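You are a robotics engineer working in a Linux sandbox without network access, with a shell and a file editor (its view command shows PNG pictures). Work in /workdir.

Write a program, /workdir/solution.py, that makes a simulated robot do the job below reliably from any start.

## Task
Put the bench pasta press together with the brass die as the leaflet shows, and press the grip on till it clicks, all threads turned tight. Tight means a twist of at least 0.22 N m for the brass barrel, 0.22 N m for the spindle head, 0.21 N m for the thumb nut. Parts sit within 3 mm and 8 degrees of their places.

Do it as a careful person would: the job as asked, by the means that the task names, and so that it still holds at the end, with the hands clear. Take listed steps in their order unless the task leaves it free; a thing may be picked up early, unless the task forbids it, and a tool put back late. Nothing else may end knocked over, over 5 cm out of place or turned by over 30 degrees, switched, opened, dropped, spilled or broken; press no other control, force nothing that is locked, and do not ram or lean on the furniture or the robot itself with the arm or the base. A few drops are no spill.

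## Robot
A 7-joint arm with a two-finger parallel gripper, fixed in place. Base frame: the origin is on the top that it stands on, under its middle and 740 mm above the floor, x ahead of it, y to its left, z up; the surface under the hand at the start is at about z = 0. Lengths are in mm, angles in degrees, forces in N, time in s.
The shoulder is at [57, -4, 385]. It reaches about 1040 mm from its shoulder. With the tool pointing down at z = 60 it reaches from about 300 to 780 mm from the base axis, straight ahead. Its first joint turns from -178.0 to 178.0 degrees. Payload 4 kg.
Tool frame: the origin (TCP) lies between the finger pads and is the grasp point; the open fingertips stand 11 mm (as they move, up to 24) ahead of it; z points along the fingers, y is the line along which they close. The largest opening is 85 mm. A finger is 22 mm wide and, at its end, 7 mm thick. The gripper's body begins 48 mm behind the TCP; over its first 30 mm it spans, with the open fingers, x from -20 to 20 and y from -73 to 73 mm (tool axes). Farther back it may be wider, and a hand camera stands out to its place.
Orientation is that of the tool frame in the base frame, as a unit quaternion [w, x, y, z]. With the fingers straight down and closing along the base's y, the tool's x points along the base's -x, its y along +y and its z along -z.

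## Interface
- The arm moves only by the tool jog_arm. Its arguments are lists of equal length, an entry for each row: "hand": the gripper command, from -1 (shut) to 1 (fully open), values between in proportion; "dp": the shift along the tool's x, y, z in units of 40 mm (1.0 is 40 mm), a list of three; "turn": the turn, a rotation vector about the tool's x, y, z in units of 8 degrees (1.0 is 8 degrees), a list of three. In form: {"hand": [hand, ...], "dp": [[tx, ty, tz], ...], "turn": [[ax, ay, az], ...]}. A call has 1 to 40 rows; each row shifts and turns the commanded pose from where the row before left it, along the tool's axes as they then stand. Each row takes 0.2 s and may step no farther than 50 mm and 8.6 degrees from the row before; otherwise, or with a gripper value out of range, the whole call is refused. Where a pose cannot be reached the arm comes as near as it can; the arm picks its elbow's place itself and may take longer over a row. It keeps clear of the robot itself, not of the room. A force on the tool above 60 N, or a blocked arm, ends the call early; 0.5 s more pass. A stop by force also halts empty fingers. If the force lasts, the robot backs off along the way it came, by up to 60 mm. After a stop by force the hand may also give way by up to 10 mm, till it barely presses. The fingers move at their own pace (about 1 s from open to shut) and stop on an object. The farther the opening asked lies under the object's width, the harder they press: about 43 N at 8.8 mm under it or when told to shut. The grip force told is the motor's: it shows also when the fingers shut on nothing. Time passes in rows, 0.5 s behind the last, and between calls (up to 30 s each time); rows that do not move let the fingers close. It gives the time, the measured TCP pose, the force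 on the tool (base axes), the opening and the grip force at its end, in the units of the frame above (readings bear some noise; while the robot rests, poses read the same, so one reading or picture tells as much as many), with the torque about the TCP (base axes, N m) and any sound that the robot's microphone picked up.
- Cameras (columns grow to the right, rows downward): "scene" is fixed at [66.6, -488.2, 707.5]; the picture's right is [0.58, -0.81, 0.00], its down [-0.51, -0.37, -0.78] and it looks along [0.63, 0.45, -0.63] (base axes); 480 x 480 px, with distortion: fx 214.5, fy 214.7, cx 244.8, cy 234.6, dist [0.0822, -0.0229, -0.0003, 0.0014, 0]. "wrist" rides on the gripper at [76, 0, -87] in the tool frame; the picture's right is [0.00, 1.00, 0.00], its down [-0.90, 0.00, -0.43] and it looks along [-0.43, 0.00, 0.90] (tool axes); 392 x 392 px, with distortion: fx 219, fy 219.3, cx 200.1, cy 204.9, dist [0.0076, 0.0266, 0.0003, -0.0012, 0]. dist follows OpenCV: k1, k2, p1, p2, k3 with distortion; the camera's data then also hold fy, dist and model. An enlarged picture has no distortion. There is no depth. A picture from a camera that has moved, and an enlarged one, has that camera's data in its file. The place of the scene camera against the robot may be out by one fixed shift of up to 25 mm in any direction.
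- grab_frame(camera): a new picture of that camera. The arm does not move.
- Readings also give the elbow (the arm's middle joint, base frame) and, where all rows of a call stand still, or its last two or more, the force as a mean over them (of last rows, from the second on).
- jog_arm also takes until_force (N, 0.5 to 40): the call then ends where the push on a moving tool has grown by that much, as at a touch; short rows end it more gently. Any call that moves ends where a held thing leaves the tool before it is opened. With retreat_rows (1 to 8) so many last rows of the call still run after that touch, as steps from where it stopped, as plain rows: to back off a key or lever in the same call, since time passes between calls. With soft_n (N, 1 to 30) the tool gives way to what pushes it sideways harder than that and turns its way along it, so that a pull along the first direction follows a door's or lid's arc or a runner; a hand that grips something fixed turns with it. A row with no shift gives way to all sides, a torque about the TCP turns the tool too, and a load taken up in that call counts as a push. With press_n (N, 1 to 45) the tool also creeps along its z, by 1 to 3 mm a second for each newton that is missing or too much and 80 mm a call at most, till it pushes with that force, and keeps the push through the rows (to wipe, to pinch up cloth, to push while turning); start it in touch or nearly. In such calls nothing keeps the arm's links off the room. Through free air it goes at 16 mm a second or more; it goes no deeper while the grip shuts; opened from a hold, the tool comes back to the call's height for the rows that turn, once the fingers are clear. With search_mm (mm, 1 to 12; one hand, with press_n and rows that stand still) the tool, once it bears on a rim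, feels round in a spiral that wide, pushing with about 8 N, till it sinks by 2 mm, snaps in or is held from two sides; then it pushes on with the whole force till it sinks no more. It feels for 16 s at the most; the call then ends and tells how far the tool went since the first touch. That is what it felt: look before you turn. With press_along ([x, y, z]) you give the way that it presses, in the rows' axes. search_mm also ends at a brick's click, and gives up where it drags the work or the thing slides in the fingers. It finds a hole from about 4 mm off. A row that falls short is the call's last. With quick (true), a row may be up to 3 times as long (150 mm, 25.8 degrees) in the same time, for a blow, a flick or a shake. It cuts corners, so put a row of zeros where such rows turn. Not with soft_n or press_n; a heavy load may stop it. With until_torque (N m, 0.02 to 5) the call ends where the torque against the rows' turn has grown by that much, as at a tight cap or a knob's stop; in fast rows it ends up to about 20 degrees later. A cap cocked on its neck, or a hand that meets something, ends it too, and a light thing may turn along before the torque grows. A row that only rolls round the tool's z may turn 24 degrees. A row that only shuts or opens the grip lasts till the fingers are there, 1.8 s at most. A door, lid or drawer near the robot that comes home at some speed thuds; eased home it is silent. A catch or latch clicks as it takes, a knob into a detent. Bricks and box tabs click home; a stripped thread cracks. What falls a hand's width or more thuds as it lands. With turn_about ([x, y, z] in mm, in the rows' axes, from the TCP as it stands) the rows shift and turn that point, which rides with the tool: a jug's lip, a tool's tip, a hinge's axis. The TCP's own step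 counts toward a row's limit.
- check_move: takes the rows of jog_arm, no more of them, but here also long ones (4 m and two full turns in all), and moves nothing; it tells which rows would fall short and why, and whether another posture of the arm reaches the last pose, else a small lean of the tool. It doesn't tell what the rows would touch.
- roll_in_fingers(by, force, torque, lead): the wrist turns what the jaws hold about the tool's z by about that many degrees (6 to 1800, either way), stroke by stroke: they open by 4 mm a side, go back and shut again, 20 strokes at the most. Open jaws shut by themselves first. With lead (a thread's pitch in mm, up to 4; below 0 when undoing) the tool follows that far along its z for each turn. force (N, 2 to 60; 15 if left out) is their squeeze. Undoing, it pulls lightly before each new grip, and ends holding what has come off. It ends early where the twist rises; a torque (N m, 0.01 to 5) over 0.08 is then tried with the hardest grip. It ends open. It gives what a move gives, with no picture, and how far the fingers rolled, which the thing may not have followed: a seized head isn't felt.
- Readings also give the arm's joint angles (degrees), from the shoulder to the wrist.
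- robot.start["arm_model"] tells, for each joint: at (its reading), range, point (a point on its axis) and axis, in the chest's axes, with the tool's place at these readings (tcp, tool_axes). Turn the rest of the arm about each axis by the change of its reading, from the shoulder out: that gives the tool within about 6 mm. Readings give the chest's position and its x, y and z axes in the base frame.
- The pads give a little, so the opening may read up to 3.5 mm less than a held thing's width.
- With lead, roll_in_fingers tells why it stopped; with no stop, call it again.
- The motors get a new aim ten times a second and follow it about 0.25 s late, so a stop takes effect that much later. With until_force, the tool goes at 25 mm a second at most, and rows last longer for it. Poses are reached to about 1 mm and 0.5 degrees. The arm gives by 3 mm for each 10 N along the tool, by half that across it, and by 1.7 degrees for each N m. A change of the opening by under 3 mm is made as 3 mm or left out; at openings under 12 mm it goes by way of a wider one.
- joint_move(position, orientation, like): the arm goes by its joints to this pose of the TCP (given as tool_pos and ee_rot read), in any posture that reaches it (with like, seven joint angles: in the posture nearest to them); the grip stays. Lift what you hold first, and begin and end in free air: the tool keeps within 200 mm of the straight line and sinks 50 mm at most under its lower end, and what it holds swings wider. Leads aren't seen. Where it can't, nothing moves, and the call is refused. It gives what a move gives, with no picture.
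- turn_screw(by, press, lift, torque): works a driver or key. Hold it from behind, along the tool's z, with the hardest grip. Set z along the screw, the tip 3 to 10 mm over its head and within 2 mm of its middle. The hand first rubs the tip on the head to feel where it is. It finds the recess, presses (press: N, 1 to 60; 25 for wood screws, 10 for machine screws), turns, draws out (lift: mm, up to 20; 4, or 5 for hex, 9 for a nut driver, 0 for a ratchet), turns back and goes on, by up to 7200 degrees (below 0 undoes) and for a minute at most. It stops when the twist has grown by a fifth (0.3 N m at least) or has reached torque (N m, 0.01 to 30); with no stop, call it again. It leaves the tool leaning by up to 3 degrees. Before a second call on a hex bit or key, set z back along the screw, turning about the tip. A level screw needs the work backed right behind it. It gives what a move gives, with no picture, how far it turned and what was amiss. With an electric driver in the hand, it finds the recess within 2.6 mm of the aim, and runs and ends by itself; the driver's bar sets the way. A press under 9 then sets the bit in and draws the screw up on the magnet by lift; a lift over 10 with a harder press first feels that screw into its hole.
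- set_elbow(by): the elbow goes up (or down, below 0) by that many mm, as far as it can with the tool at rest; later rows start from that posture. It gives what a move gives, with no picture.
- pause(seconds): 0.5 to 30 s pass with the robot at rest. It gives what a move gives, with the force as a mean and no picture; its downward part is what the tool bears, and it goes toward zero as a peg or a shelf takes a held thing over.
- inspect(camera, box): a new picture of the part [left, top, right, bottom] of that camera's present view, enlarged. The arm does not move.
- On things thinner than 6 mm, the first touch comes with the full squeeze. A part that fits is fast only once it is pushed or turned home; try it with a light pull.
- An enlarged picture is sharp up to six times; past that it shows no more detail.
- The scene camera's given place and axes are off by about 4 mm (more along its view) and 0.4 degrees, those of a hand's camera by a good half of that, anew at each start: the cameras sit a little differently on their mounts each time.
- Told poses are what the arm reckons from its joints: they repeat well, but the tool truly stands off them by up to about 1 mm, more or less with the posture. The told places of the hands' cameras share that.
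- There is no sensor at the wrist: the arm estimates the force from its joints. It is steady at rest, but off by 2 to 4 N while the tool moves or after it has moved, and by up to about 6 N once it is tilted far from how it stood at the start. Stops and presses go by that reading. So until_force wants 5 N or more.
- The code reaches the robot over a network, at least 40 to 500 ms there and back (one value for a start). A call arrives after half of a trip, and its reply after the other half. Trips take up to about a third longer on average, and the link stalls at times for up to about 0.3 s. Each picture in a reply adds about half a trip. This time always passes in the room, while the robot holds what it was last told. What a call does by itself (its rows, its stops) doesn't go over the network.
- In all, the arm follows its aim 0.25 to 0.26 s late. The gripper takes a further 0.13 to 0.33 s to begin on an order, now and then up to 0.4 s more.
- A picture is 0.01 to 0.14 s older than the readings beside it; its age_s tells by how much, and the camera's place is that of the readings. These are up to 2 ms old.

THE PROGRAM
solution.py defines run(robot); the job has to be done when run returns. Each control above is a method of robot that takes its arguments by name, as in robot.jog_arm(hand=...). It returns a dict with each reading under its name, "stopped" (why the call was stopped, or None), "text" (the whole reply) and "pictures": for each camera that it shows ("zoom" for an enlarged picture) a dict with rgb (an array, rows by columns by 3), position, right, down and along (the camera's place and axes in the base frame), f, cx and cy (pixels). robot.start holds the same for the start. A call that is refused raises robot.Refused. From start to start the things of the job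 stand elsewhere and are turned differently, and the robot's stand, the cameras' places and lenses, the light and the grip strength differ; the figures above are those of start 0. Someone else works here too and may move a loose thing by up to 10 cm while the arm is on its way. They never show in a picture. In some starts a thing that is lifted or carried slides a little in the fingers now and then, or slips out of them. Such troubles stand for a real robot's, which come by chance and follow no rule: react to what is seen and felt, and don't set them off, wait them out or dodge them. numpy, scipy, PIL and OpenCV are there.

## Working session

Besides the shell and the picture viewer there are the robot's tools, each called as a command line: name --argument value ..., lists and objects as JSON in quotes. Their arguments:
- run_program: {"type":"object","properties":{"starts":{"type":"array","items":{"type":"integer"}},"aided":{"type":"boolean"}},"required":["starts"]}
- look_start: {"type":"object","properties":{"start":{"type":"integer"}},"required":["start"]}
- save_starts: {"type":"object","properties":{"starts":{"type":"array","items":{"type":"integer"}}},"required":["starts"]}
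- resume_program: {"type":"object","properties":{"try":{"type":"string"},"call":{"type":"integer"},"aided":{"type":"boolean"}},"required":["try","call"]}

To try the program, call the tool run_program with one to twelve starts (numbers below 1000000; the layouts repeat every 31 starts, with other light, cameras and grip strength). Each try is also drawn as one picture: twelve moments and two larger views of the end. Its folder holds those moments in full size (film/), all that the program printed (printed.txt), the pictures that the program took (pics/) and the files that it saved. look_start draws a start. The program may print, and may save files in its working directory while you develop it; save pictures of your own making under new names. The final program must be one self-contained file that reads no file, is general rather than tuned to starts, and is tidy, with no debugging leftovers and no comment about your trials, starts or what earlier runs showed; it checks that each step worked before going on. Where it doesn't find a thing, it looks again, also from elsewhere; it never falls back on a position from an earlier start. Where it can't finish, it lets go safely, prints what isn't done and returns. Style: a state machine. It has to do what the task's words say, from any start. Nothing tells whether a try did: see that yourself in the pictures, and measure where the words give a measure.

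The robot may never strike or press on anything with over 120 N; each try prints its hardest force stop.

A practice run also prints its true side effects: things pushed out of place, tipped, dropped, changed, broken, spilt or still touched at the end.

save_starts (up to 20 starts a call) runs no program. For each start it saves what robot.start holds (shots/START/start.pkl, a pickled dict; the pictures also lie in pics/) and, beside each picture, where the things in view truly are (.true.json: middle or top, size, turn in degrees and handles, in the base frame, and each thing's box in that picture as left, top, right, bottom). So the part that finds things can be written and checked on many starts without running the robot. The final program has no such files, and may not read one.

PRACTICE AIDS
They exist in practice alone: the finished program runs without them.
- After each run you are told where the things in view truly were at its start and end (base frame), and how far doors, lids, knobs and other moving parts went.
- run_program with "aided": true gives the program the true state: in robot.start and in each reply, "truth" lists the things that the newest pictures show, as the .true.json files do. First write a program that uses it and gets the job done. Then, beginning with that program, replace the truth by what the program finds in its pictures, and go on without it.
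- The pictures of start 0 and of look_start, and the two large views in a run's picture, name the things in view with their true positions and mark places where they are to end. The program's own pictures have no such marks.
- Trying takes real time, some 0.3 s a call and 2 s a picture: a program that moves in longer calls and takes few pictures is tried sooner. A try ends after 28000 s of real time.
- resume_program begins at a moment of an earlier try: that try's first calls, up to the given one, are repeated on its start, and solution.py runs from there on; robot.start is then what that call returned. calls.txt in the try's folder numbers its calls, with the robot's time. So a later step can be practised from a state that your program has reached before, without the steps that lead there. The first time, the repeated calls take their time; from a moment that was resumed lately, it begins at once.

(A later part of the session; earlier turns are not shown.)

```bash
cd /workdir; cat src/00_head.py src/10_shapes.py src/20_kit.py
```

```text
"""Puts the bench pasta press together: die, barrel, piston, spindle head, crank, nut, grip.

Lengths are in mm and angles in degrees. A pose is a 4 x 4 matrix in the base frame.
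"""
import math
from dataclasses import dataclass
from functools import cache

import cv2
import numpy as np
from scipy.spatial.transform import Rotation as Rot

X, Y, Z = np.eye(3)


# ---------------------------------------------------------------- poses

def unit(v):
    v = np.asarray(v, float)
    return v / np.maximum(np.linalg.norm(v, axis=-1, keepdims=True), 1e-9)


def wrap(angle, period=360):
    return (angle + period / 2) % period - period / 2


def turn(axis, angle):
    return Rot.from_rotvec(unit(axis) * math.radians(angle)).as_matrix()


def heading(angle):
    return np.array([math.cos(math.radians(angle)), math.sin(math.radians(angle)), 0.0])


def bearing(v):
    return math.degrees(math.atan2(v[1], v[0]))


def angle_between(a, b):
    return math.degrees(math.acos(np.clip(unit(a) @ unit(b), -1, 1)))


def axes_from(z, x):
    """Axes with the given z, their x as near to the given one as can be."""
    z = unit(z)
    x = unit(x - z * (z @ x))
    return np.column_stack([x, np.cross(z, x), z])


def pose(place=(0, 0, 0), axes=None):
    T = np.eye(4)
    T[:3, 3] = place
    if axes is not None:
        T[:3, :3] = axes
    return T


def about(point, rotation):
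    """The motion that turns the world about a point."""
    return pose(point - rotation @ point, rotation)


def inverse(T):
    return np.linalg.inv(T)


def carry(T, points):
    return points @ T[:3, :3].T + T[:3, 3]


def gap(A, B):
    """How far apart two poses are, in mm and in degrees."""
    swing = Rot.from_matrix(A[:3, :3].T @ B[:3, :3]).magnitude()
    return np.linalg.norm(A[:3, 3] - B[:3, 3]), math.degrees(swing)


def twist(x):
    """The pose for a shift x[:3] and a rotation vector x[3:] in degrees."""
    return pose(x[:3], Rot.from_rotvec(np.radians(x[3:])).as_matrix())


def spread_over(length, spacing):
    """Evenly spaced fractions of a length."""
    count = max(1, round(length / spacing))
    return (np.arange(count) + 0.5) / count


# ---------------------------------------------------------------- solids

class Lathe:
    """A solid of revolution; its profile runs anticlockwise through (radius, height) corners."""

    CELL = 0.25
    hollow = False

    def __init__(self, profile, x=0.0):
        self.profile = np.array(profile, float)
        self.origin = np.array([x, 0.0, 0.0])
        self.steps = np.roll(self.profile, -1, 0) - self.profile
        self.normals = unit(self.steps[:, ::-1] * [1, -1])
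        self.low = np.array([0.0, self.profile[:, 1].min() - 2])
        self.high = self.profile.max(0) + 2
        self.table = self._distance_table()

    def _distance_table(self):
        ranges = [np.arange(a, b + self.CELL, self.CELL) for a, b in zip(self.low, self.high)]
        grid = np.stack(np.meshgrid(*ranges, indexing="ij"), -1)
        nearest = np.full(grid.shape[:2], np.inf)
        inside = np.zeros(grid.shape[:2], bool)
        for corner, step in zip(self.profile, self.steps):
            if corner[0] == 0 and step[0] == 0:
                continue
            offset = grid - corner
            share = np.clip(offset @ step / (step @ step), 0, 1)
            nearest = np.minimum(nearest, np.linalg.norm(offset - share[..., None] * step, axis=-1))
            if step[1]:
                level = (offset[..., 1] >= 0) != (offset[..., 1] >= step[1])
                inside ^= level & (offset[..., 0] < offset[..., 1] * step[0] / step[1])
        return np.where(inside, -nearest, nearest)

    def distance(self, points):
        r = np.hypot(points[..., 0] - self.origin[0], points[..., 1])
        z = points[..., 2]
        r_in, z_in = np.minimum(r, self.high[0]), np.clip(z, self.low[1], self.high[1])
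        near = self.table[(r_in / self.CELL + 0.5).astype(int), ((z_in - self.low[1]) / self.CELL + 0.5).astype(int)]
        beyond = np.hypot(r - r_in, z - z_in)
        return np.where(beyond > 0, np.hypot(near - 2, beyond + 2), near)

    def edges(self, eye, spacing):
        """Points and tangents of the rims and flanks that may show from the eye."""
        eye = eye - self.origin
        far, side = math.hypot(eye[0], eye[1]) + 1e-6, math.atan2(eye[1], eye[0])
        rows = []
        for corner, step, normal, before in zip(self.profile, self.steps, self.normals, np.roll(self.normals, 1, 0)):
            r, z = corner
            if r > 0:
                angles = 2 * np.pi * spread_over(2 * np.pi * r, spacing)
                sight = np.column_stack([far * np.cos(angles - side) - r, np.full(len(angles), eye[2] - z)])
                front, front_before = sight @ normal > 0, sight @ before > 0
                shown = front | front_before if normal @ before < 0.8 else front != front_before
                rows += [(a, r, z, 0, 1, 0) for a in angles[shown]]
            length = math.hypot(*step)
            if normal[0] > 0.1 and length > spacing / 2:
                graze = (r - normal[1] * (eye[2] - z) / normal[0]) / far
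                if abs(graze) < 1:
                    rows += [(side + sign * math.acos(graze), r + s * step[0], z + s * step[1], step[0], 0, step[1])
                             for sign in (-1, 1) for s in spread_over(length, spacing)]
        angle, r, z, outward, around, upward = np.reshape(rows, (-1, 6)).T
        c, s = np.cos(angle), np.sin(angle)
        tangents = np.column_stack([outward * c - around * s, outward * s + around * c, upward])
        return np.column_stack([r * c, r * s, z]) + self.origin, unit(tangents)

    def hulls(self):
        """Sets of points whose convex hulls together cover the solid."""
        ring = np.array([heading(a) for a in range(0, 360, 20)])
        return [np.vstack([ring * r + Z * z for r, z in (corner, corner + step)]) + self.origin
                for corner, step in zip(self.profile, self.steps) if step[1] > 0]


class Block:
    """A box between two corners; a hollow one is cut out of the solids before it."""

    def __init__(self, low, high, hollow=False):
        self.middle = (np.array(low, float) + high) / 2
        self.half = np.abs(np.array(high, float) - low) / 2
        self.hollow = hollow

    def distance(self, points):
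        x, y, z = (np.abs(points[..., k] - self.middle[k]) - self.half[k] for k in range(3))
        outside = np.sqrt(np.maximum(x, 0) ** 2 + np.maximum(y, 0) ** 2 + np.maximum(z, 0) ** 2)
        return outside + np.minimum(np.maximum(np.maximum(x, y), z), 0)

    def edges(self, eye, spacing):
        points, tangents = [], []
        for k in range(3):
            along = 2 * spread_over(2 * self.half[k], spacing) - 1
            for signs in ((0, 1, 1), (0, 1, -1), (0, -1, 1), (0, -1, -1)):
                corner = np.roll(signs, k)
                if self.hollow or np.any((eye - self.middle) * corner > self.half):
                    points.append(self.middle + self.half * (corner + np.outer(along, np.eye(3)[k])))
                    tangents.append(np.tile(np.eye(3)[k], (len(along), 1)))
        return np.vstack(points), np.vstack(tangents)

    def hulls(self):
        return [self.middle + self.half * (2 * np.array(list(np.ndindex(2, 2, 2))) - 1)]


class Link:
    """A bar with round ends between two (y, z) pivots; it serves for masks alone."""

    hollow = False

    def __init__(self, first, second, half_width, radius):
        ring = np.array([heading(a)[:2] * radius for a in range(0, 360, 30)])
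        self.points = np.array([(x, *p) for x in (-half_width, half_width) for end in (first, second) for p in ring + end])

    def hulls(self):
        return [self.points]


class Shape:
    """The solids of one kind of thing, in its own frame, with its colour."""

    def __init__(self, name, colour, *solids):
        self.name, self.colour, self.solids = name, colour, solids
        self.hulls = [hull for solid in solids if not solid.hollow for hull in solid.hulls()]
        self.corners = np.vstack(self.hulls)
        self.middle = (self.corners.min(0) + self.corners.max(0)) / 2
        self.height = self.corners[:, 2].max()
        self.radius = np.linalg.norm(self.corners - self.middle, axis=1).max()

    def distance(self, points):
        result = np.inf
        for solid in self.solids:
            d = solid.distance(points)
            result = np.maximum(result, -d) if solid.hollow else np.minimum(result, d)
        return result


@dataclass(eq=False)
class Thing:
    """A shape at a pose."""

    shape: Shape
    pose: np.ndarray

    @property
    def place(self):
        return self.pose[:3, 3]

    @property
    def axis(self):
        return self.pose[:3, 2]

    @property
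    def middle(self):
        return carry(self.pose, self.shape.middle)

    def moved(self, motion):
        return Thing(self.shape, motion @ self.pose)

    def distance(self, points, within=0.0):
        """Distances to the surface; those over `within` may come out too small."""
        offset = points - self.middle
        result = np.sqrt(np.einsum("...i,...i", offset, offset)) - self.shape.radius
        near = result < within
        result[near] = self.shape.distance(carry(inverse(self.pose), points[near]))
        return result


def in_sight(points, eye, things, step=2.5):
    """Which of some points none of the things hides from the eye."""
    seen = np.ones(len(points), bool)
    sights = unit(eye - points)
    for thing in things:
        along = ((thing.middle - points) * sights).sum(1)
        aside = np.linalg.norm(thing.middle - points - along[:, None] * sights, axis=1)
        near = seen & (aside < thing.shape.radius) & (along > -thing.shape.radius)
        if near.any():
            far = min(along[near].max() + thing.shape.radius, np.linalg.norm(eye - points[near], axis=1).min())
            steps = np.append([0.8, 1.6], np.arange(max(3, along[near].min() - thing.shape.radius), far, step))
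            seen[near] = thing.distance(points[near, None] + sights[near, None] * steps[:, None]).min(1) > -0.25
    return seen


def outline(things, eye, spacing, hiders=()):
    """Points and tangents of the edges of some things that neither they nor the hiders keep from the eye."""
    points, tangents = [], []
    for thing in things:
        local_eye = carry(inverse(thing.pose), eye)
        for solid in thing.shape.solids:
            p, t = solid.edges(local_eye, spacing)
            points.append(carry(thing.pose, p))
            tangents.append(t @ thing.pose[:3, :3].T)
    points, tangents = np.vstack(points), np.vstack(tangents)
    seen = in_sight(points, eye, [*things, *hiders], max(2.5, spacing / 2))
    return points[seen], tangents[seen]


# ---------------------------------------------------------------- the kit
# Each part's z points up as it is mounted, from its underside.

RING = Lathe([(22, 70), (42, 70), (42, 88), (30.2, 88), (30.2, 99), (29, 100), (23, 100), (22, 99)])
STAND = Shape(
    "stand", "red", RING,
    Block((-16.5, 63, 10), (16.5, 95, 85)), Block((-16, 36, 70), (16, 68, 85)), Block((-60, 40, 0), (60, 124, 10)))
DIE_PROFILE = [(0, 0), (19.6, 0), (21.7, 2.4), (21.7, 6), (26.5, 6), (26.5, 17), (25.5, 18), (0, 18)]
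DIE = Shape("brass die", "brass", Lathe(DIE_PROFILE))
SPARE_DIE = Shape("blue die", "blue", Lathe(DIE_PROFILE))
BARREL = Shape("brass barrel", "brass", Lathe([
    (32.7, 0), (35.8, 0), (35.8, 28), (27.4, 28), (27.4, 95), (26.4, 96), (24.2, 96), (24.2, 24), (31, 24), (31, 1.6)]))
PISTON = Shape("piston", "white", Lathe([
    (0, 0), (21.5, 0), (23.5, 2), (23.5, 19), (22.5, 20), (9, 20), (9, 41.2), (8.2, 42), (0, 42)]))
HEAD = Shape("spindle head", "brass", Lathe([
    (0, 12), (28.2, 12), (28.2, 1.6), (29.7, 0), (32.4, 0), (32.4, 16), (31, 17.5), (19.8, 17.5), (19.8, 37.6),
    (7, 37.6), (7, 66.8), (10.9, 66.8), (10.9, 70.8), (3, 70.8), (3, 90.6), (2, 91.8), (0, 91.8)]))
SQUARE = Shape("spindle's square", "steel", Block((-5.5, -5.5, 70.8), (5.5, 5.5, 78)))
CRANK_THROW = 88.0
CRANK = Shape(
    "crank arm", "steel",
    Block((-16, -12, 0), (100, 12, 10)), Block((-6.2, -6.2, -0.01), (6.2, 6.2, 10.01), hollow=True),
    Lathe([(0, 10), (4, 10), (4, 27), (3, 28), (0, 28)], x=CRANK_THROW))
NUT = Shape("thumb nut", "black", Lathe([(3.4, 0), (6.9, 0), (6.9, 7), (13.8, 7), (13.8, 19), (3.4, 19)]))
GRIP = Shape("wooden grip", "beech", Lathe([
    (0, 20), (4.3, 20), (4.3, 1), (5.6, 0), (11, 0), (11.1, 20), (13.5, 36), (12.9, 47), (11.3, 50.5), (9, 52), (0, 52)]))
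REST = Shape(
    "crank rest", "walnut",
    Block((-34, -24, 0), (-22, 24, 12)), Block((22, -24, 0), (34, 24, 12)), Block((-24, -8, 0), (24, 8, 4)))
LEAFLET = Shape("leaflet", "paper", Block((-210, 0, 0), (210, 2, 305)))
LEAFLET_LEAN = 29
ROBOT_MOUNT = Shape(
    "robot's mount", "black",
    Block((-112, -135, 0), (112, 210, 102)), Block((-100, 130, 0), (-30, 200, 1100)), Block((10, -50, 0), (110, 50, 330)))
WALLS = Shape("walls", "grey", Block((-900, 440, -100), (900, 900, 1500)), Block((-900, -900, -100), (-590, 900, 1500)))
```

```bash
cd /workdir; cat src/30_fit.py src/35_find.py
```

```text
# ---------------------------------------------------------------- measuring in pictures

class View:
    """A picture without distortion, with its camera's pose and what blocks its sight."""

    def __init__(self, rgb, focal, centre, camera):
        self.rgb, self.focal, self.centre, self.camera = rgb, focal, np.array(centre, float), camera
        self.lab = cv2.cvtColor(rgb.astype(np.float32) / 255, cv2.COLOR_RGB2Lab) * np.float32([1, 1.5, 1.5])
        self.blocked = np.zeros(rgb.shape[:2], np.uint8)
        self._slopes = {}

    @property
    def eye(self):
        return self.camera[:3, 3]

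    def project(self, points):
        local = carry(inverse(self.camera), points)
        return self.centre + self.focal * local[..., :2] / np.maximum(local[..., 2:], 1.0)

    def on_level(self, pixels, height):
        """Where the rays through some pixels meet a level plane."""
        flat = (np.asarray(pixels, float) - self.centre) / self.focal
        rays = flat @ self.camera[:3, :2].T + self.camera[:3, 2]
        return self.eye + rays * (height - self.eye[2]) / np.minimum(rays[..., 2:], -0.05)

    def scale(self, point):
        """Pixels per mm at a point."""
        return self.focal / max((point - self.eye) @ self.camera[:3, 2], 1.0)

    def cover(self, things, border=0):
        """The mask of the pixels that some things cover."""
        mask = np.zeros(self.rgb.shape[:2], np.uint8)
        for thing in things:
            for hull in thing.shape.hulls:
                pixels = np.clip(self.project(carry(thing.pose, hull)), -2e4, 2e4)
                cv2.fillConvexPoly(mask, cv2.convexHull(np.round(pixels).astype(np.int32)), 1)
        return cv2.dilate(mask, np.ones((2 * border + 1,) * 2, np.uint8))

    def shows(self, pixels):
        """Which of some pixels lie in the picture with nothing in their way."""
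        limit = np.array(self.blocked.shape[::-1]) - 3
        cells = np.clip(np.round(pixels), 0, limit).astype(int)
        return np.all((pixels > 2) & (pixels < limit), axis=1) & (self.blocked[cells[:, 1], cells[:, 0]] == 0)

    def share_shown(self, thing):
        return self.shows(self.project(carry(thing.pose, thing.shape.corners))).mean()

    def slopes(self, blur):
        """The colour gradients along x and y, in units of the picture's usual gradient."""
        if blur not in self._slopes:
            smooth = cv2.GaussianBlur(self.lab, (0, 0), blur)
            dx, dy = cv2.Scharr(smooth, -1, 1, 0) / 32, cv2.Scharr(smooth, -1, 0, 1) / 32
            usual = np.percentile(np.sqrt((dx ** 2 + dy ** 2).sum(2)), 40) + 0.05
            self._slopes[blur] = dx / usual, dy / usual
        return self._slopes[blur]

    def trace(self, things, spacing, hiders=()):
        """The things' visible edge points, their pixels and their normals in the picture."""
        points, tangents = outline(things, self.eye, spacing, hiders)
        pixels = self.project(points)
        along = unit(self.project(points + 0.1 * tangents) - pixels)
        shown = self.shows(pixels)
        return points[shown], pixels[shown], (along[:, ::-1] * [1, -1])[shown]

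    def edges_across(self, pixels, normals, reach, blur):
        """Offsets and strengths (0 to 1) of the edges that cross each pixel's normal."""
        offsets = np.arange(-reach - 1, reach + 2, dtype=float)
        at = (pixels[:, None] + offsets[:, None] * normals[:, None]).astype(np.float32)
        dx, dy = (cv2.remap(d, at, None, cv2.INTER_CUBIC) for d in self.slopes(blur))
        nx, ny = normals.T[..., None, None]
        across, along = np.linalg.norm(dx * nx + dy * ny, axis=2), np.linalg.norm(dx * ny - dy * nx, axis=2)
        left, mid, right = across[:, :-2], across[:, 1:-1], across[:, 2:]
        peak = (mid > left) & (mid >= right)
        clear = np.maximum(mid - 1.5 * along[:, 1:-1] - 1, 0)
        shift = 0.5 * (right - left) / np.maximum(2 * mid - left - right, 1e-6)
        return offsets[1:-1] + peak * shift, peak * clear / (clear + 2)


def edge_rows(view, things, frame, hiders, width):
    """For one view: how each edge point moves with the things and with the camera, and the edges near it, in mm."""
    scale = view.scale(frame[:3, 3])
    spacing = max(5 / scale, 0.7 * width)
    points, pixels, normals = view.trace(things, spacing, hiders)
    if not len(points):
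        return None
    local = carry(inverse(view.camera), points)
    pull = np.column_stack([normals, -(normals * local[:, :2]).sum(1) / local[:, 2]])
    pull *= view.focal / local[:, 2:] / scale
    in_frame = pull @ view.camera[:3, :3].T @ frame[:3, :3]
    rows = np.hstack([in_frame, np.radians(np.cross(carry(inverse(frame), points), in_frame)),
                      -pull, -np.radians(np.cross(local, pull))])
    width_px = max(width * scale, 0.8)
    blur = 1.0 if width_px < 4 else 2.0
    offsets, strengths = view.edges_across(pixels, normals, math.ceil(3 * width_px), blur)
    return rows, offsets / scale, strengths, width_px / scale, spacing * len(rows)


@dataclass
class Fit:
    """The motion that lays things on their edges, the camera's own correction, and the share found of the edges' length."""

    motion: np.ndarray
    camera: np.ndarray
    score: float = 0.0
    length: float = 0.0

    @property
    def evidence(self):
        return (self.score - 0.4) * self.length


def fit(things, views, frame, slack, reach, hiders=(), camera_slack=(0, 0)):
    """Moves things as one body till their edges lie on those of the views.

    `slack` gives the likely shifts and turns along the axes of `frame`; `reach` how far off the edges may be.
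    """
    give = np.maximum(np.concatenate([slack, np.repeat(camera_slack, 3)]), 1e-4)
    stiffness = np.diag(1 / give ** 2)
    finest = max(0.2, 0.8 / max(view.scale(frame[:3, 3]) for view in views))
    rounds = max(1, math.ceil(math.log(max(reach / finest, 1), 1.7)))
    result, total = Fit(np.eye(4), np.eye(4)), np.zeros(12)
    for width in [*np.geomspace(max(reach, finest), finest, rounds + 1), finest]:
        moved, pivot = [thing.moved(result.motion) for thing in things], result.motion @ frame
        data = [edge_rows(view, moved, pivot, hiders, width) for view in views]
        data = [d for d in data if d is not None]
        if sum(len(d[0]) for d in data) < 12:
            return Fit(np.eye(4), np.eye(4))
        step = np.zeros(12)
        for _ in range(6):
            A, b, found = stiffness.copy(), -stiffness @ total, []
            for rows, offsets, strengths, sigma, _ in data:
                weights = strengths * np.exp(-0.5 * ((offsets - (rows @ step)[:, None]) / sigma) ** 2)
                found.append(np.minimum(weights.max(1) * 3, 1))
                weights /= (weights.sum(1, keepdims=True) + 0.15) * len(rows) / 100 * max(sigma, 0.3) ** 2
                A += rows.T @ (rows * weights.sum(1, keepdims=True))
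                b += rows.T @ (weights * offsets).sum(1)
            step = np.linalg.solve(A, b)
        total += step
        result = Fit(pivot @ twist(step[:6]) @ inverse(frame), result.camera @ twist(step[6:]),
                     float(np.concatenate(found).mean()), sum(d[4] for d in data))
        for view in views:
            view.camera = view.camera @ twist(step[6:])
    return result


# ---------------------------------------------------------------- finding things on the table

def resting(shape, tilt=0.0, roll=0.0, lift=0.0):
    """A shape lying on the table with its middle over the origin, tipped towards x."""
    axes = turn(Y, tilt) @ turn(X, roll)
    middle = axes @ shape.middle
    return pose((-middle[0], -middle[1], lift - (shape.corners @ axes[2]).min()), axes)


def against_table(view):
    """Each pixel's colour as the logarithm of its ratio to the bare table round it."""
    colour = np.log(cv2.GaussianBlur(view.rgb.astype(np.float32), (0, 0), 0.7) + 8)
    tint = colour - colour.mean(2, keepdims=True)
    wooden = (view.blocked == 0) & (tint[..., 0] > tint[..., 1]) & (tint[..., 1] > tint[..., 2])
    if wooden.sum() < 100:
        return np.zeros_like(colour)
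    ratio = colour - np.median(colour[wooden], axis=0)
    shrink = max(1.0, view.focal / view.eye[2] * 8)
    for limit in (2.5, 1.5):
        bare = (unlikeness(ratio) < limit) & (view.blocked == 0)
        sums = np.dstack([colour, np.ones(bare.shape, np.float32)]) * bare[..., None]
        sums = cv2.resize(sums, None, fx=1 / shrink, fy=1 / shrink, interpolation=cv2.INTER_AREA)
        sums = cv2.GaussianBlur(sums, (0, 0), 3) + 0.05 * cv2.GaussianBlur(sums, (0, 0), 12) + 1e-3 * sums.mean((0, 1))
        ratio = colour - cv2.resize(sums[..., :3] / (sums[..., 3:] + 1e-9), bare.shape[::-1])
    return ratio


def unlikeness(ratio):
    """Over one where a colour is more than the table's grain or a shadow."""
    light = ratio.mean(-1)
    tint = np.linalg.norm(ratio - light[..., None], axis=-1)
    return np.hypot(tint / 0.07, light / np.where(light > 0, 0.16, 0.26))


# Ranges of brightness, of green over red and of blue over green, all against the table.
COLOURS = {
    "red": [((-9, 9), (-9, -0.15), (0.05, 9))],
    "blue": [((-9, 9), (0.42, 9), (0.3, 9))],
    "brass": [((-9, 9), (-0.3, 0.3), (-9, -0.19)), ((0.7, 9), (0, 0.42), (-9, 0.3))],
    "white": [((0.4, 9), (0.06, 0.42), (0.02, 0.45))],
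    "paper": [((0.25, 9), (0.03, 0.42), (0, 0.45))],
    "steel": [((-9, 9), (0.08, 0.42), (0.05, 0.45))],
    "black": [((-9, 0.3), (0.08, 0.42), (0.05, 0.45))],
    "beech": [((0.14, 0.75), (-0.15, 0.1), (-0.28, 0.02))],
    "walnut": [((-9, -0.1), (-0.2, 0.12), (-0.1, 0.2))]}


def colour_masks(view):
    """For each of the colours, the pixels that have it."""
    ratio = against_table(view)
    measures = ratio.mean(2), ratio[..., 1] - ratio[..., 0], ratio[..., 2] - ratio[..., 1]
    within = lambda box: np.all([(low < m) & (m < high) for m, (low, high) in zip(measures, box)], axis=0)
    return {name: np.any([within(box) for box in boxes], axis=0) & (view.blocked == 0) for name, boxes in COLOURS.items()}


def spots(view, strength, size, height, least):
    """The places on a level where a map has its blobs of about some size, the strongest first."""
    sigma = size * view.focal / (view.eye[2] - height) / 2
    smooth = cv2.GaussianBlur(strength.astype(np.float32), (0, 0), sigma)
    blobs = smooth - 0.8 * cv2.GaussianBlur(smooth, (0, 0), 4 * sigma)
    window = np.ones((2 * math.ceil(1.5 * sigma) + 1,) * 2, np.uint8)
    rows, columns = np.nonzero((blobs >= cv2.dilate(blobs, window)) & (blobs > least))
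    order = np.argsort(-blobs[rows, columns])
    return view.on_level(np.column_stack([columns, rows])[order], height)


class Scan:
    """A view made ready for trying many outlines at many places."""

    BINS = 12

    def __init__(self, view, point, grain):
        """`grain` is the size that a pixel is to have at the point, in mm."""
        factor = min(1.0, 1 / (grain * view.scale(point)))
        size = tuple(round(factor * n) for n in view.rgb.shape[1::-1])
        factor = size[0] / view.rgb.shape[1]
        shrink = lambda picture: cv2.resize(picture, size, interpolation=cv2.INTER_AREA)
        self.view = View(shrink(view.rgb), view.focal * factor, (view.centre + 0.5) * factor - 0.5, view.camera)
        self.grain = 1 / self.view.scale(point)
        self.margin = max(size)
        unseen = shrink(view.blocked.astype(np.float32)) > 0
        dx, dy = self.view.slopes(1.0)
        maps = []
        for nx, ny, _ in (heading(180 * k / self.BINS) for k in range(self.BINS)):
            across, along = np.linalg.norm(dx * nx + dy * ny, axis=2), np.linalg.norm(dx * ny - dy * nx, axis=2)
            clear = np.maximum(across - 2 * along - 1.5, 0)
            maps.append(cv2.GaussianBlur(cv2.dilate(clear / (clear + 3), np.ones((3, 3))), (0, 0), 1.0))
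        self.colours = {name: shrink(mask.astype(np.float32)) for name, mask in colour_masks(view).items()}
        maps += self.colours.values()
        maps = np.where(unseen, 0.3, maps).astype(np.float32)
        self.maps = np.pad(maps, [(0, 0)] + [(self.margin, self.margin)] * 2, constant_values=0.3)

    def _sums(self, layers, pixels, shifts):
        _, height, width = self.maps.shape
        cells = np.round(pixels).astype(int) + self.margin
        index = (layers * height + cells[:, 1]) * width + cells[:, 0]
        return self.maps.take(index[:, None] + shifts @ [1, width], mode="clip").mean(0)

    def slide(self, thing, span):
        """Slides a thing over the table by up to `span`; gives how well it fits at the best place, and that thing."""
        view = self.view
        points, tangents = outline([thing], view.eye, 4 * self.grain)
        pixels = view.project(points)
        along = view.project(points + 0.1 * tangents) - pixels
        bins = np.round(np.arctan2(along[:, 0], -along[:, 1]) / np.pi * self.BINS).astype(int) % self.BINS
        inside = view.cover([thing])
        if inside.sum() < 20:
            return 0.0, thing
        round_it = cv2.dilate(inside, np.ones((11, 11))) - cv2.dilate(inside, np.ones((5, 5)))
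        steps = np.arange(-math.ceil(span / self.grain / 2), math.ceil(span / self.grain / 2) + 1) * 2
        shifts = np.stack(np.meshgrid(steps, steps), -1).reshape(-1, 2)
        score = self._sums(bins, pixels, shifts)
        for mask, weight in ((inside, 0.5), (round_it, -0.3)):
            cells = np.argwhere(mask)[:, ::-1]
            score += weight * self._sums(self.BINS + list(COLOURS).index(thing.shape.colour), cells[::len(cells) // 60 + 1], shifts)
        best = np.argmax(score)
        found = view.on_level(view.project(thing.middle) + shifts[best], thing.middle[2])
        return float(score[best]), thing.moved(pose(found - thing.middle))

    def area(self, colour, point, radius):
        """How many square mm near a point have a colour."""
        disc = np.zeros(self.view.blocked.shape, np.float32)
        cv2.circle(disc, self.view.project(point).astype(int).tolist(), int(radius / self.grain), 1, -1)
        return (disc * self.colours[colour]).sum() * self.grain ** 2

    def best(self, shape, rest, point, span, yaws, keep=2):
        """The best few ways, well apart in their turn, that a shape could rest near a point."""
        point = self.view.on_level(self.view.project(point), carry(rest, shape.middle)[2]) * [1, 1, 0]
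        tried = [(*self.slide(Thing(shape, pose(point, turn(Z, yaw)) @ rest), span), yaw) for yaw in yaws]
        kept = []
        for score, thing, yaw in sorted(tried, key=lambda entry: -entry[0]):
            if len(kept) < keep and all(abs(wrap(yaw - other)) > 45 for _, _, other in kept):
                kept.append((score, thing, yaw))
        return [entry[:2] for entry in kept]


# The ways that each part can lie, as (tilt, roll, number of turns to try); the usual way comes first.
LIES = {
    DIE: [(0, 0, 1), (180, 0, 1), (90, 0, 24)],
    SPARE_DIE: [(0, 0, 1)],
    BARREL: [(97.3, 0, 36), (0, 0, 1), (180, 0, 1)],
    PISTON: [(0, 0, 1), (90, 0, 24), (123, 0, 24)],
    HEAD: [(111.5, 0, 36), (0, 0, 1)],
    CRANK: [(0, 0, 36), (0, 90, 36), (0, -90, 36), (-10, 180, 36)],
    NUT: [(0, 0, 1), (180, 0, 1), (90, 0, 18), (45, 0, 18)],
    GRIP: [(86, 0, 24), (0, 0, 1), (180, 0, 1)]}


def settle(thing, views, reach, hiders=()):
    """Fits a thing that lies on the table; gives it at its measured pose, and the Fit.

    A crank with its pin up may also lie on its rest or lean on it, and either way round.
    """
    starts = [(thing, [5, 5, 0, 0, 0, 6], 0.0)]
    if thing.shape is CRANK and thing.axis[2] > 0.8:
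        starts, pixel = [], views[0].project(thing.middle)
        for yaw in bearing(thing.pose[:3, 0]) + np.array([0, 180]):
            for tilt, lift, give in ((0, 0, 0), (0, 12, 0), (18, 0, 1), (-18, 0, 1)):
                lie = pose(axes=turn(Z, yaw)) @ resting(CRANK, tilt, 0, lift)
                point = views[0].on_level(pixel, carry(lie, CRANK.middle)[2]) * [1, 1, 0]
                starts.append((Thing(CRANK, pose(point) @ lie), [5, 5, give, 2 * give, 2 * give, 6], 0.03 * give + lift / 1000))
    tries = []
    for start, slack, doubt in starts:
        result = fit([start], views, pose(start.middle), slack, reach, hiders)
        tries.append((result.score - doubt, start.moved(result.motion), result))
    return max(tries, key=lambda entry: entry[0])[1:]


def refine(thing, views, hiders):
    """Fits a thing in views from several sides, where it may also lean on something; gives it, and the Fit."""
    thing, result = settle(thing, views, 4, hiders)
    tries, starts = [(result.score + 0.04, thing, result)], [thing]
    if thing.shape is CRANK:
        starts += [thing.moved(about(thing.middle, turn(heading(side), 12) @ turn(thing.axis, flip)))
                   for side in range(0, 360, 90) for flip in (0, 180)]
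    for start in starts:
        result = fit([start], views, pose(start.middle), [4, 4, 4, 5, 5, 5], 5, hiders)
        tries.append((result.score, start.moved(result.motion), result))
    return max(tries, key=lambda entry: entry[0])[1:]


def recognise(view, point, shapes, upset=()):
    """The thing that lies near a point, with its Fit, or None. Shapes in `upset` may lie in any way."""
    scan, guesses = Scan(view, point, 1.0), []
    for shape in shapes:
        if scan.area(shape.colour, point, 45) > 3 * shape.radius:
            for tilt, roll, turns in LIES[shape][:None if shape in upset else 1]:
                guesses += scan.best(shape, resting(shape, tilt, roll), point, 36, np.arange(turns) * 360 / turns)
    guesses.sort(key=lambda entry: -entry[0])
    found = []
    for likeness, guess in guesses[:5]:
        if likeness > max(0.55, guesses[0][0] - 0.35):
            thing, result = settle(guess, [view], 3)
            needed = 0.8 if thing.shape in (BARREL, HEAD) else 0.94
            if result.score + 0.35 * likeness > needed and view.share_shown(thing) > 0.35:
                found.append((thing, result))
    return max(found, key=lambda entry: entry[1].evidence, default=None)


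def recognise_rest(view, point, hiders):
    """The crank's rest if it is within 90 mm of a point, or None; it is too like the table to make a spot."""
    tries = [settle(guess, [view], 3, hiders)
             for _, guess in Scan(view, point, 1.3).best(REST, resting(REST), point, 90, range(0, 180, 10), 3)]
    rest, result = max(tries, key=lambda entry: entry[1].evidence)
    log('rest?', [(np.round(t.place[:2]).tolist(), round(r.score, 2), round(r.length)) for t, r in tries])
    return rest if result.score > 0.6 and result.length > 150 else None


def likely_parts(view, known):
    """The places in a view that could be parts other than the known ones."""
    colours = colour_masks(view)
    marks = np.any([colours[shape.colour] for shape in LIES], axis=0)
    return spots(view, marks & (view.cover(known, 3) == 0), 26, 15, 0.08)


def likely_stands(view):
    """The places in a view that could be the red stand."""
    return spots(view, colour_masks(view)["red"], 70, 50, 0.08)[:3]


def recognise_stand(view, point):
    """The stand if it is near a point, or None."""
    scan = Scan(view, point, 2.2)
    (_, stand), = scan.best(STAND, resting(STAND), point, 50, range(0, 360, 10), 1)
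    likeness, stand = scan.slide(stand, 10)
    result = fit([stand], [view], pose(stand.middle), [8, 8, 0, 0, 0, 8], 5)
    return stand.moved(result.motion) if likeness > 0.6 and result.score > 0.5 else None


def recognise_leaflet(views, stand):
    """The leaflet that is propped up behind the stand."""
    view = max(views, key=lambda view: view.camera[:3, 2] @ stand.pose[:3, 1])
    point = carry(stand.pose, 255 * Y + 133 * Z)
    scan, yaws = Scan(view, point, 4), bearing(stand.pose[:3, 0]) + np.arange(-28, 29, 4)
    for span in (170, 50):
        (_, leaflet), = scan.best(LEAFLET, resting(LEAFLET, 0, -LEAFLET_LEAN), point, span, yaws, 1)
        point = leaflet.middle
    return leaflet.moved(fit([leaflet], views, pose(point), [20, 20, 0, 0, 0, 5], 12, [stand]).motion)
```

```bash
cd /workdir; cat src/40_kin.py src/45_space.py src/50_arm.py
```

```text
# ---------------------------------------------------------------- the arm as a model

class Kinematics:
    """The arm's forward and inverse kinematics, for many postures at once."""

    def __init__(self, start):
        model = start["arm_model"]
        chest = np.array(start["chest position"])
        self.home = np.array(model["at"])
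        self.low, self.high = np.array(model["range"]).T
        self.points = np.array(model["point"]) + chest
        self.axes = np.array([unit(a) for a in model["axis"]])
        self.tcp = np.array(model["tcp"]) + chest
        self.tool = Rot.from_matrix(np.array(model["tool_axes"]).T).as_matrix()
        _, tool, joints, _ = self.forward(np.zeros((1, 7)))
        self.upright_tool = tool[0]
        self.shoulder = np.append(joints[0, 0, :2], joints[0, 1, 2])
        self.upper = joints[0, 3, 2] - joints[0, 1, 2]
        self.fore = joints[0, 5, 2] - joints[0, 3, 2]
        self.hand = np.linalg.norm(self.tcp - self.points[5])

    def forward(self, q):
        """Tool places, tool axes, joint places and joint axes for postures q."""
        turn = np.tile(np.eye(3), (len(q), 1, 1))
        shift = np.zeros((len(q), 3))
        joints, axes = [], []
        for point, axis, angle in zip(self.points, self.axes, np.radians(q - self.home).T):
            joints.append(turn @ point + shift)
            axes.append(turn @ axis)
            turn = turn @ Rot.from_rotvec(angle[:, None] * axis).as_matrix()
            shift = joints[-1] - turn @ point
        return turn @ self.tcp + shift, turn @ self.tool, np.stack(joints, 1), np.stack(axes, 1)

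    def tools(self, q):
        T = np.tile(np.eye(4), (len(q), 1, 1))
        T[:, :3, 3], T[:, :3, :3] = self.forward(q)[:2]
        return T

    def polish(self, q, p, R, rounds=4):
        """The postures nearest to q that reach the poses, and which of them truly do."""
        for _ in range(rounds + 1):
            at, tool, joints, axes = self.forward(q)
            error = np.hstack([(p - at) / 300, Rot.from_matrix(R @ tool.transpose(0, 2, 1)).as_rotvec()])
            J = np.concatenate([np.cross(axes, at[:, None] - joints) / 300, axes], 2)
            step = J @ np.linalg.solve(J.transpose(0, 2, 1) @ J + 1e-4 * np.eye(6), error[..., None])
            q = q + np.clip(np.degrees(step[..., 0]), -20, 20)
        return q, np.abs(error).max(1) < 2e-3

    def margin(self, q):
        return np.minimum(q - self.low, self.high - q)

    def strain(self, q):
        """How awkward postures are: joints near their ends, the elbow far out, the wrist or the arm straight."""
        tight = np.maximum(1 - self.margin(q) / 22, 0)
        return (3 * (tight ** 2).sum(1) + (q[:, 2] / 90) ** 2 + (q[:, 1] < 0) + (q[:, 4] / 200) ** 4 + 0.3 * (q[:, 5] < 0)
                + np.maximum(1 - np.abs(q[:, 5]) / 20, 0) + np.maximum(1 - q[:, 3] / 35, 0))

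    def effort(self, q, start):
        """The strain of postures, with the trouble of getting to them."""
        return self.strain(q) + np.abs(q - start).max(1) / 400 + 0.5 * (q[:, 5] * start[5] < 0)

    def postures(self, tools, swivels=(0, -18, 18, -36, 36)):
        """All postures that reach the tool poses, with the index of the pose of each."""
        tools = np.reshape(tools, (-1, 4, 4))
        p, R = tools[:, :3, 3], tools[:, :3, :3]
        reach = p - self.hand * R[:, :, 2] - self.shoulder
        span = np.linalg.norm(reach, axis=1)
        index = np.repeat(np.flatnonzero((span < self.upper + self.fore - 2) & (span > 230)), len(swivels))
        if not len(index):
            return np.zeros((0, 7)), index
        reach, span = reach[index], span[index]
        swivel = np.resize(np.radians(swivels), len(index))
        bend = np.arccos((span ** 2 - self.upper ** 2 - self.fore ** 2) / (2 * self.upper * self.fore))
        rise = np.arcsin(self.fore * np.sin(bend) / span)
        aim = np.column_stack([np.arctan2(reach[:, 1], reach[:, 0]), np.arccos(reach[:, 2] / span), swivel])
        upper = Rot.from_euler("ZYZ", aim) * Rot.from_euler("Y", -rise[:, None])
        wrist = (upper * Rot.from_euler("Y", bend[:, None])).inv() * Rot.from_matrix(R[index] @ self.upright_tool.T)
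        both = lambda r: [r.as_euler("ZYZ", degrees=True) * [1, s, 1] + [t, 0, t] for s, t in ((1, 0), (-1, 180))]
        q = np.vstack([np.column_stack([a, np.degrees(bend), b]) for a in both(upper) for b in both(wrist)])
        q = wrap(q * [1, 1, -1, 1, -1, 1, -1])
        index = np.tile(index, 4)
        facing = np.abs(q[:, 2]) < 100
        q, index = q[facing], index[facing]
        q, good = self.polish(q, p[index], R[index])
        q = wrap(q)
        good &= self.margin(q).min(1) > 2
        return q[good], index[good]


# ---------------------------------------------------------------- the room that the arm needs

WIDEST = 85.0
PAD_LENGTH = 37.5
PAD_WIDTH = 22.0
CAMERA_PLACE = np.array([76.0, 0.0, -87.0])


def fingertip(opening):
    """How far the fingertips stand ahead of the TCP at an opening."""
    return math.sqrt(57.15 ** 2 - (opening / 2 - 5.1) ** 2) - 32.8


@cache
def hand_balls(opening):
    """Balls (x, y, z, radius) that fill out the hand and its cameras, in the tool frame."""
    y, tip = opening / 2, fingertip(opening)
    elbow = (57 + opening / 14, -64 - opening / 3.5)
    fourfold = [((x, y + 3.5, tip - 3), (x, y + 3.5, tip - 34), 3.5) for x in (2.7, 8)] + [
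        ((2, y + 8, tip - 11), (2, y + 8, tip - 40), 6),
        ((9, y + 7.6, tip - 43), (9, y + 25, tip - 49), 7),
        ((8, y + 25, tip - 49), (8, *elbow), 7.5),
        ((13, y + 6, tip - 55), (13, 12.7, -80), 7.5),
        ((6, 10, -62), (6, 28, -84), 15)]
    rods = [(np.multiply(a, m), np.multiply(b, m), r) for a, b, r in fourfold
            for m in ((1, 1, 1), (1, -1, 1), (-1, 1, 1), (-1, -1, 1))]
    rods += [((0, 0, -128), (0, 0, -240), 41), ((0, 0, -250), (0, 0, -310), 50),
             ((-25, 0, -112), (25, 0, -112), 16), ((-42, -7, -95), (-42, 7, -95), 16), ((-42, 0, -110), (-42, 0, -112), 19),
             ((78, -10, -99), (78, 10, -99), 21), ((50, 0, -115), (52, 0, -115), 14), ((58, -32, -152), (58, 32, -152), 21)]
    return np.vstack([np.column_stack([np.linspace(a, b, n), np.full(n, r)]) for a, b, r in rods
                      for n in [math.ceil(math.dist(a, b) / max(1.1 * r, 8)) + 1]])


def fingers(tool, opening):
    """The hand as it stands in its own camera's way."""
    y, tip = opening / 2, fingertip(opening)
    knuckle, elbow = np.array([y + 7.6, tip - 47.2]), np.array([57 + opening / 14, -64 - opening / 3.5])
    solids = [Block((-20, -32, -100), (20, 32, -50))]
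    for side in (-1, 1):
        solids += [Block((-11, side * y, tip - PAD_LENGTH), (11, side * (y + 7), tip)),
                   Block((-8, side * (y + 2), tip - 45), (8, side * (y + 14), tip - 6)),
                   Link(knuckle * [side, 1], (side * 12.7, -80), 19.5, 6.5),
                   Link(knuckle * [side, 1], (knuckle + [18, -2]) * [side, 1], 15, 8),
                   Link((knuckle + [18, -2]) * [side, 1], elbow * [side, 1], 15, 8)]
    return Thing(Shape("fingers", "black", *solids), tool)


def clearance(centres, radii, things, within=30.0):
    """For each set of balls, the least room to some things, counted up to `within`."""
    room = np.full(len(centres), within)
    for thing in things:
        room = np.minimum(room, (thing.distance(centres, within + radii) - radii).min(1))
    return room


def place_balls(tools, balls):
    return balls[:, :3] @ tools[:, :3, :3].transpose(0, 2, 1) + tools[:, None, :3, 3]


def hand_room(tools, opening, things, table=True):
    """For each tool pose, the hand's least room to some things and to the table."""
    balls = hand_balls(opening)
    centres = place_balls(np.reshape(tools, (-1, 4, 4)), balls)
    room = clearance(centres, balls[:, 3], things)
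    leeway = np.where(balls[:, 3] < 6.5, 1.5, -3.0)
    return np.minimum(room, (centres[..., 2] - balls[:, 3] + leeway).min(1)) if table else room


def arm_room(model, q, things):
    """For each posture, the least room round the elbow and the forearm."""
    joints = model.forward(q)[2]
    chain = [joints[:, a] + s * (joints[:, b] - joints[:, a])
             for a, b, shares in ((1, 3, (0.5, 0.75)), (3, 5, np.linspace(0, 1, 7))) for s in shares]
    centres = np.stack(chain, 1)
    return np.minimum(clearance(centres, 55.0, things), centres[..., 2].min(1) - 55)


def self_room(model, q):
    """For each posture, about how much room the hand has to the upper arm."""
    p, R, joints, _ = model.forward(q)
    centres = p[:, None] + np.array([[0, 0, 20], [0, 0, -100], [55, 0, -110], [0, 0, -220]]) @ R.transpose(0, 2, 1)
    link = joints[:, 3, None] - joints[:, 1, None]
    offset = centres - joints[:, 1, None]
    share = np.clip((offset * link).sum(2) / (link ** 2).sum(2), 0, 1)
    return np.linalg.norm(offset - share[..., None] * link, axis=2).min(1) - 110


class Router:
    """Finds ways through joint space that keep the arm and what it holds off the things about."""

    ROOM = 25.0

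    def __init__(self, model, things, opening, held=None):
        self.model, self.things = model, things
        self.balls = hand_balls(opening)
        if held is not None:
            skin = carry(held.pose, held.shape.corners[::3])
            self.balls = np.vstack([self.balls, np.column_stack([skin, np.full(len(skin), 3.0)])])

    def tool_room(self, tools):
        """For each tool pose, the least room round the hand and what it holds."""
        centres, radii = place_balls(tools, self.balls), self.balls[:, 3]
        return np.minimum(clearance(centres, radii, self.things), (centres[..., 2] - radii).min(1))

    def room(self, q):
        return np.min([self.tool_room(self.model.tools(q)), arm_room(self.model, q, self.things), self_room(self.model, q)], axis=0)

    def clear(self, a, b):
        """Whether the straight way from a to b is free; next to its ends it may be as tight as they are."""
        q = np.linspace(a, b, int(np.abs(b - a).max() / 2) + 3)
        room = self.room(q)
        way = np.append(0, np.cumsum(np.linalg.norm(np.diff(self.model.forward(q)[0], axis=0), axis=1)))
        need = np.minimum(np.minimum(room[0] + 0.1 * way, room[-1] + 0.1 * (way[-1] - way)) - 2, self.ROOM)
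        return bool(np.all(room >= need))

    def raised(self, q, by):
        """A posture near q with the hand higher and, if need be, nearer to the base."""
        p, R = self.model.forward(q[None])[:2]
        for inward in (0, 0.4, 0.8):
            up, good = self.model.polish(q[None], p + by * (Z - inward * unit(p * [1, 1, 0])), R, 8)
            if good[0] and self.model.margin(up).min() > 1:
                return up[0]
        return None

    def route(self, a, b):
        """The postures to pass on the way from a to b, or None."""
        if self.clear(a, b):
            return [b]
        outs, ins = [a], [b]
        for by in (50, 110, 190, 280):
            for ends, others in ((outs, ins), (ins, outs)):
                up = self.raised(ends[0], by)
                if up is None or not self.clear(ends[0], up):
                    continue
                ends.append(up)
                for other in others:
                    if self.clear(up, other):
                        vias = [up, other] if ends is outs else [other, up]
                        return [q for q in vias if q is not a and q is not b] + [b]
        for shoulder, elbow in ((10, 75), (0, 50)):
            high = [np.array([q[0], shoulder, 0, elbow, *q[4:]]) for q in (outs[-1], ins[-1])]
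            stops = [outs[-1], *high, ins[-1]]
            if all(self.clear(p, q) for p, q in zip(stops, stops[1:])):
                return [q for q in stops if q is not a and q is not b] + [b]
        return None


# ---------------------------------------------------------------- the arm itself

DEBUG=True
def log(*a):
    with open('log.txt','a') as f: print(*a,file=f)
KNOWN=('text','t','tool_pos','ee_rot','wrist_force','torque','opening','grip_force','joint angles','elbow',"joints allow a turn about the tool's z of",'chest position','chest axes','truth','pictures')
class Setback(Exception):
    """A step did not go as planned."""


class Refusal(Setback):
    """The robot would not take an order."""


class Arm:
    """Moves the robot, and takes pictures with the hand's camera."""

    ROW_TIME = 0.2

    def __init__(self, robot):
        self.robot = robot
        self.reading = robot.start
        self.model = Kinematics(robot.start)
        self.asked_opening = WIDEST
        self.aim = self.tool
        self.lens = robot.start["pictures"]["wrist"]
        self.told_mount = inverse(self.tool) @ self.camera_of(self.lens)
        self.mount_error = np.eye(4)

    @staticmethod
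    def camera_of(picture):
        axes = np.column_stack([picture["right"], picture["down"], picture["along"]])
        return pose(picture["position"], Rot.from_matrix(axes).as_matrix())

    @property
    def tool(self):
        w, x, y, z = self.reading["ee_rot"]
        return pose(self.reading["tool_pos"], Rot.from_quat([x, y, z, w]).as_matrix())

    @property
    def joints(self):
        return np.array(self.reading["joint angles"])

    @property
    def opening(self):
        return self.reading["opening"]

    @property
    def force(self):
        return np.array(self.reading["wrist_force"])

    @property
    def mount(self):
        """The camera's pose in the tool frame."""
        return self.told_mount @ self.mount_error

    def call(self, control, **arguments):
        """Runs one of the robot's controls; gives the reason why it was stopped, if it was."""
        try:
            self.reading = getattr(self.robot, control)(**arguments)
        except self.robot.Refused as refusal:
            if DEBUG: log('REFUSED',control,refusal)
            raise Refusal(f"{control} was refused: {refusal}") from refusal
        if DEBUG: log('>>',control,{k:v for k,v in arguments.items() if k not in('hand','dp','turn','like','position','orientation')},len(arguments.get('dp',[])),self.reading['t'],self.reading['tool_pos'],self.reading['wrist_force'],self.reading['torque'],self.reading['opening'],self.reading['grip_force'],np.round(self.joints).astype(int).tolist(),{k:v for k,v in self.reading.items() if k not in KNOWN and v is not None and not k.startswith('stopped in')},[l for l in self.reading['text'].split('\n') if l.split(':')[0] not in self.reading])
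        return self.reading["stopped"] or next((line for line in self.reading if line.startswith("out of reach")), None)

    def jog(self, steps, **options):
        """Runs rows, each given as a shift in mm and a rotation vector in degrees along the tool's axes."""
        steps = np.reshape(steps, (-1, 6))
        hand = float(np.clip(2 * self.asked_opening / WIDEST - 1, -1, 1))
        for first in range(0, len(steps), 40):
            rows = steps[first:first + 40]
            stopped = self.call("jog_arm", hand=[hand] * len(rows), dp=(rows[:, :3] / 40).tolist(),
                                turn=(rows[:, 3:] / 8).tolist(), **options)
            if stopped or "press_n" in options:
                self.aim = self.tool
            else:
                for row in rows:
                    self.aim = self.aim @ twist(row)
            if stopped:
                return stopped
        return None

    def glide(self, goal, speed=100.0, **options):
        """Goes to a tool pose in a straight line."""
        change = inverse(self.aim) @ goal
        swing = Rot.from_matrix(change[:3, :3]).as_rotvec(degrees=True)
        far, wide = gap(self.aim, goal)
        count = max(1, math.ceil(far / (speed * self.ROW_TIME)), math.ceil(wide / 6))
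        steps = [np.append(change[:3, 3] @ Rot.from_rotvec(swing * k / count, degrees=True).as_matrix(), swing) / count
                 for k in range(count)]
        return self.jog(steps, **options)

    def set_opening(self, opening):
        self.asked_opening = float(np.clip(opening, 0, WIDEST))
        self.jog(np.zeros((3, 6)))

    def swing(self, q):
        """Goes by the joints to a posture; tells whether the robot found a way."""
        goal = self.model.tools(q[None])[0]
        x, y, z, w = Rot.from_matrix(goal[:3, :3]).as_quat().tolist()
        try:
            stopped = self.call("joint_move", position=goal[:3, 3].tolist(), orientation=[w, x, y, z], like=q.tolist())
        except Refusal:
            return False
        self.aim = self.tool if stopped else goal
        if stopped:
            raise Setback(f"the arm was stopped on its way: {stopped}")
        return True

    def trail(self, q):
        """Leads the tool by rows along the way that a joint move to the posture q would give it."""
        path = np.linspace(self.joints, q, 100)
        tools, steps, at, last = self.model.tools(path), [], self.aim, 0
        for k in range(1, len(path)):
            ahead = min(k + 1, len(path) - 1)
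            far, wide = gap(at, tools[ahead])
            if k == ahead or far > 38 or wide > 7.5 or np.abs(path[ahead] - path[last]).max() > 9:
                change = inverse(at) @ tools[k]
                steps.append(np.append(change[:3, 3], Rot.from_matrix(change[:3, :3]).as_rotvec(degrees=True)))
                at, last = tools[k], k
        stopped = self.jog(steps)
        if stopped:
            raise Setback(f"the arm was stopped on its way: {stopped}")

    def follow(self, stops):
        """Passes through postures, in legs short enough for the tool to keep near a straight line."""
        start = self.joints
        for stop in stops:
            for legs in range(1, 9):
                path = self.model.forward(np.linspace(start, stop, 8 * legs + 1))[0]
                pieces = [path[8 * k:8 * k + 9] for k in range(legs)]
                if all(np.linalg.norm(p - np.linspace(p[0], p[-1], 9), axis=1).max() < 120
                       and p[:, 2].min() > min(p[0, 2], p[-1, 2]) - 25 for p in pieces):
                    break
            for q in np.linspace(start, stop, legs + 1)[1:]:
                if not self.swing(q):
                    for via in np.linspace(self.joints, q, math.ceil(np.abs(q - self.joints).max() / 50) + 1)[1:]:
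                        self.trail(via)
                        if np.abs(self.joints - via).max() > 8:
                            self.swing(via)
                if np.abs(self.joints - q).max() > 30:
                    raise Setback("the arm did not take the posture asked")
            start = stop

    def roll(self, angle, **options):
        """Turns the tool about its own axis."""
        count = math.ceil(abs(angle) / 20)
        return self.jog([[0, 0, 0, 0, 0, angle / count]] * count, **options) if count else None

    def picture(self, point=None, radius=None):
        """A view from the hand's camera: all that it sees, or enlarged round a point."""
        size = np.array(self.lens["rgb"].shape[1::-1])
        middle, half = size / 2, size.min() / 2 - 1
        if point is not None:
            local = carry(inverse(self.tool @ self.mount), point)
            scale = self.lens["f"] / max(local[2], 30)
            half = np.clip(radius * scale, size.min() / 12, half)
            middle = np.clip([self.lens["cx"], self.lens["cy"]] + scale * local[:2], half, size - 1 - half)
        box = [int(round(v)) for v in (*(middle - half), *(middle + half))]
        shot = self.robot.inspect(camera="wrist", box=box)["pictures"]["zoom"]
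        view = View(shot["rgb"], shot["f"], (shot["cx"] - 0.5, shot["cy"] - 0.5), self.camera_of(shot) @ self.mount_error)
        view.blocked = view.cover([fingers(self.tool, self.opening)], border=round(2 + shot["f"] / 150))
        return view
```

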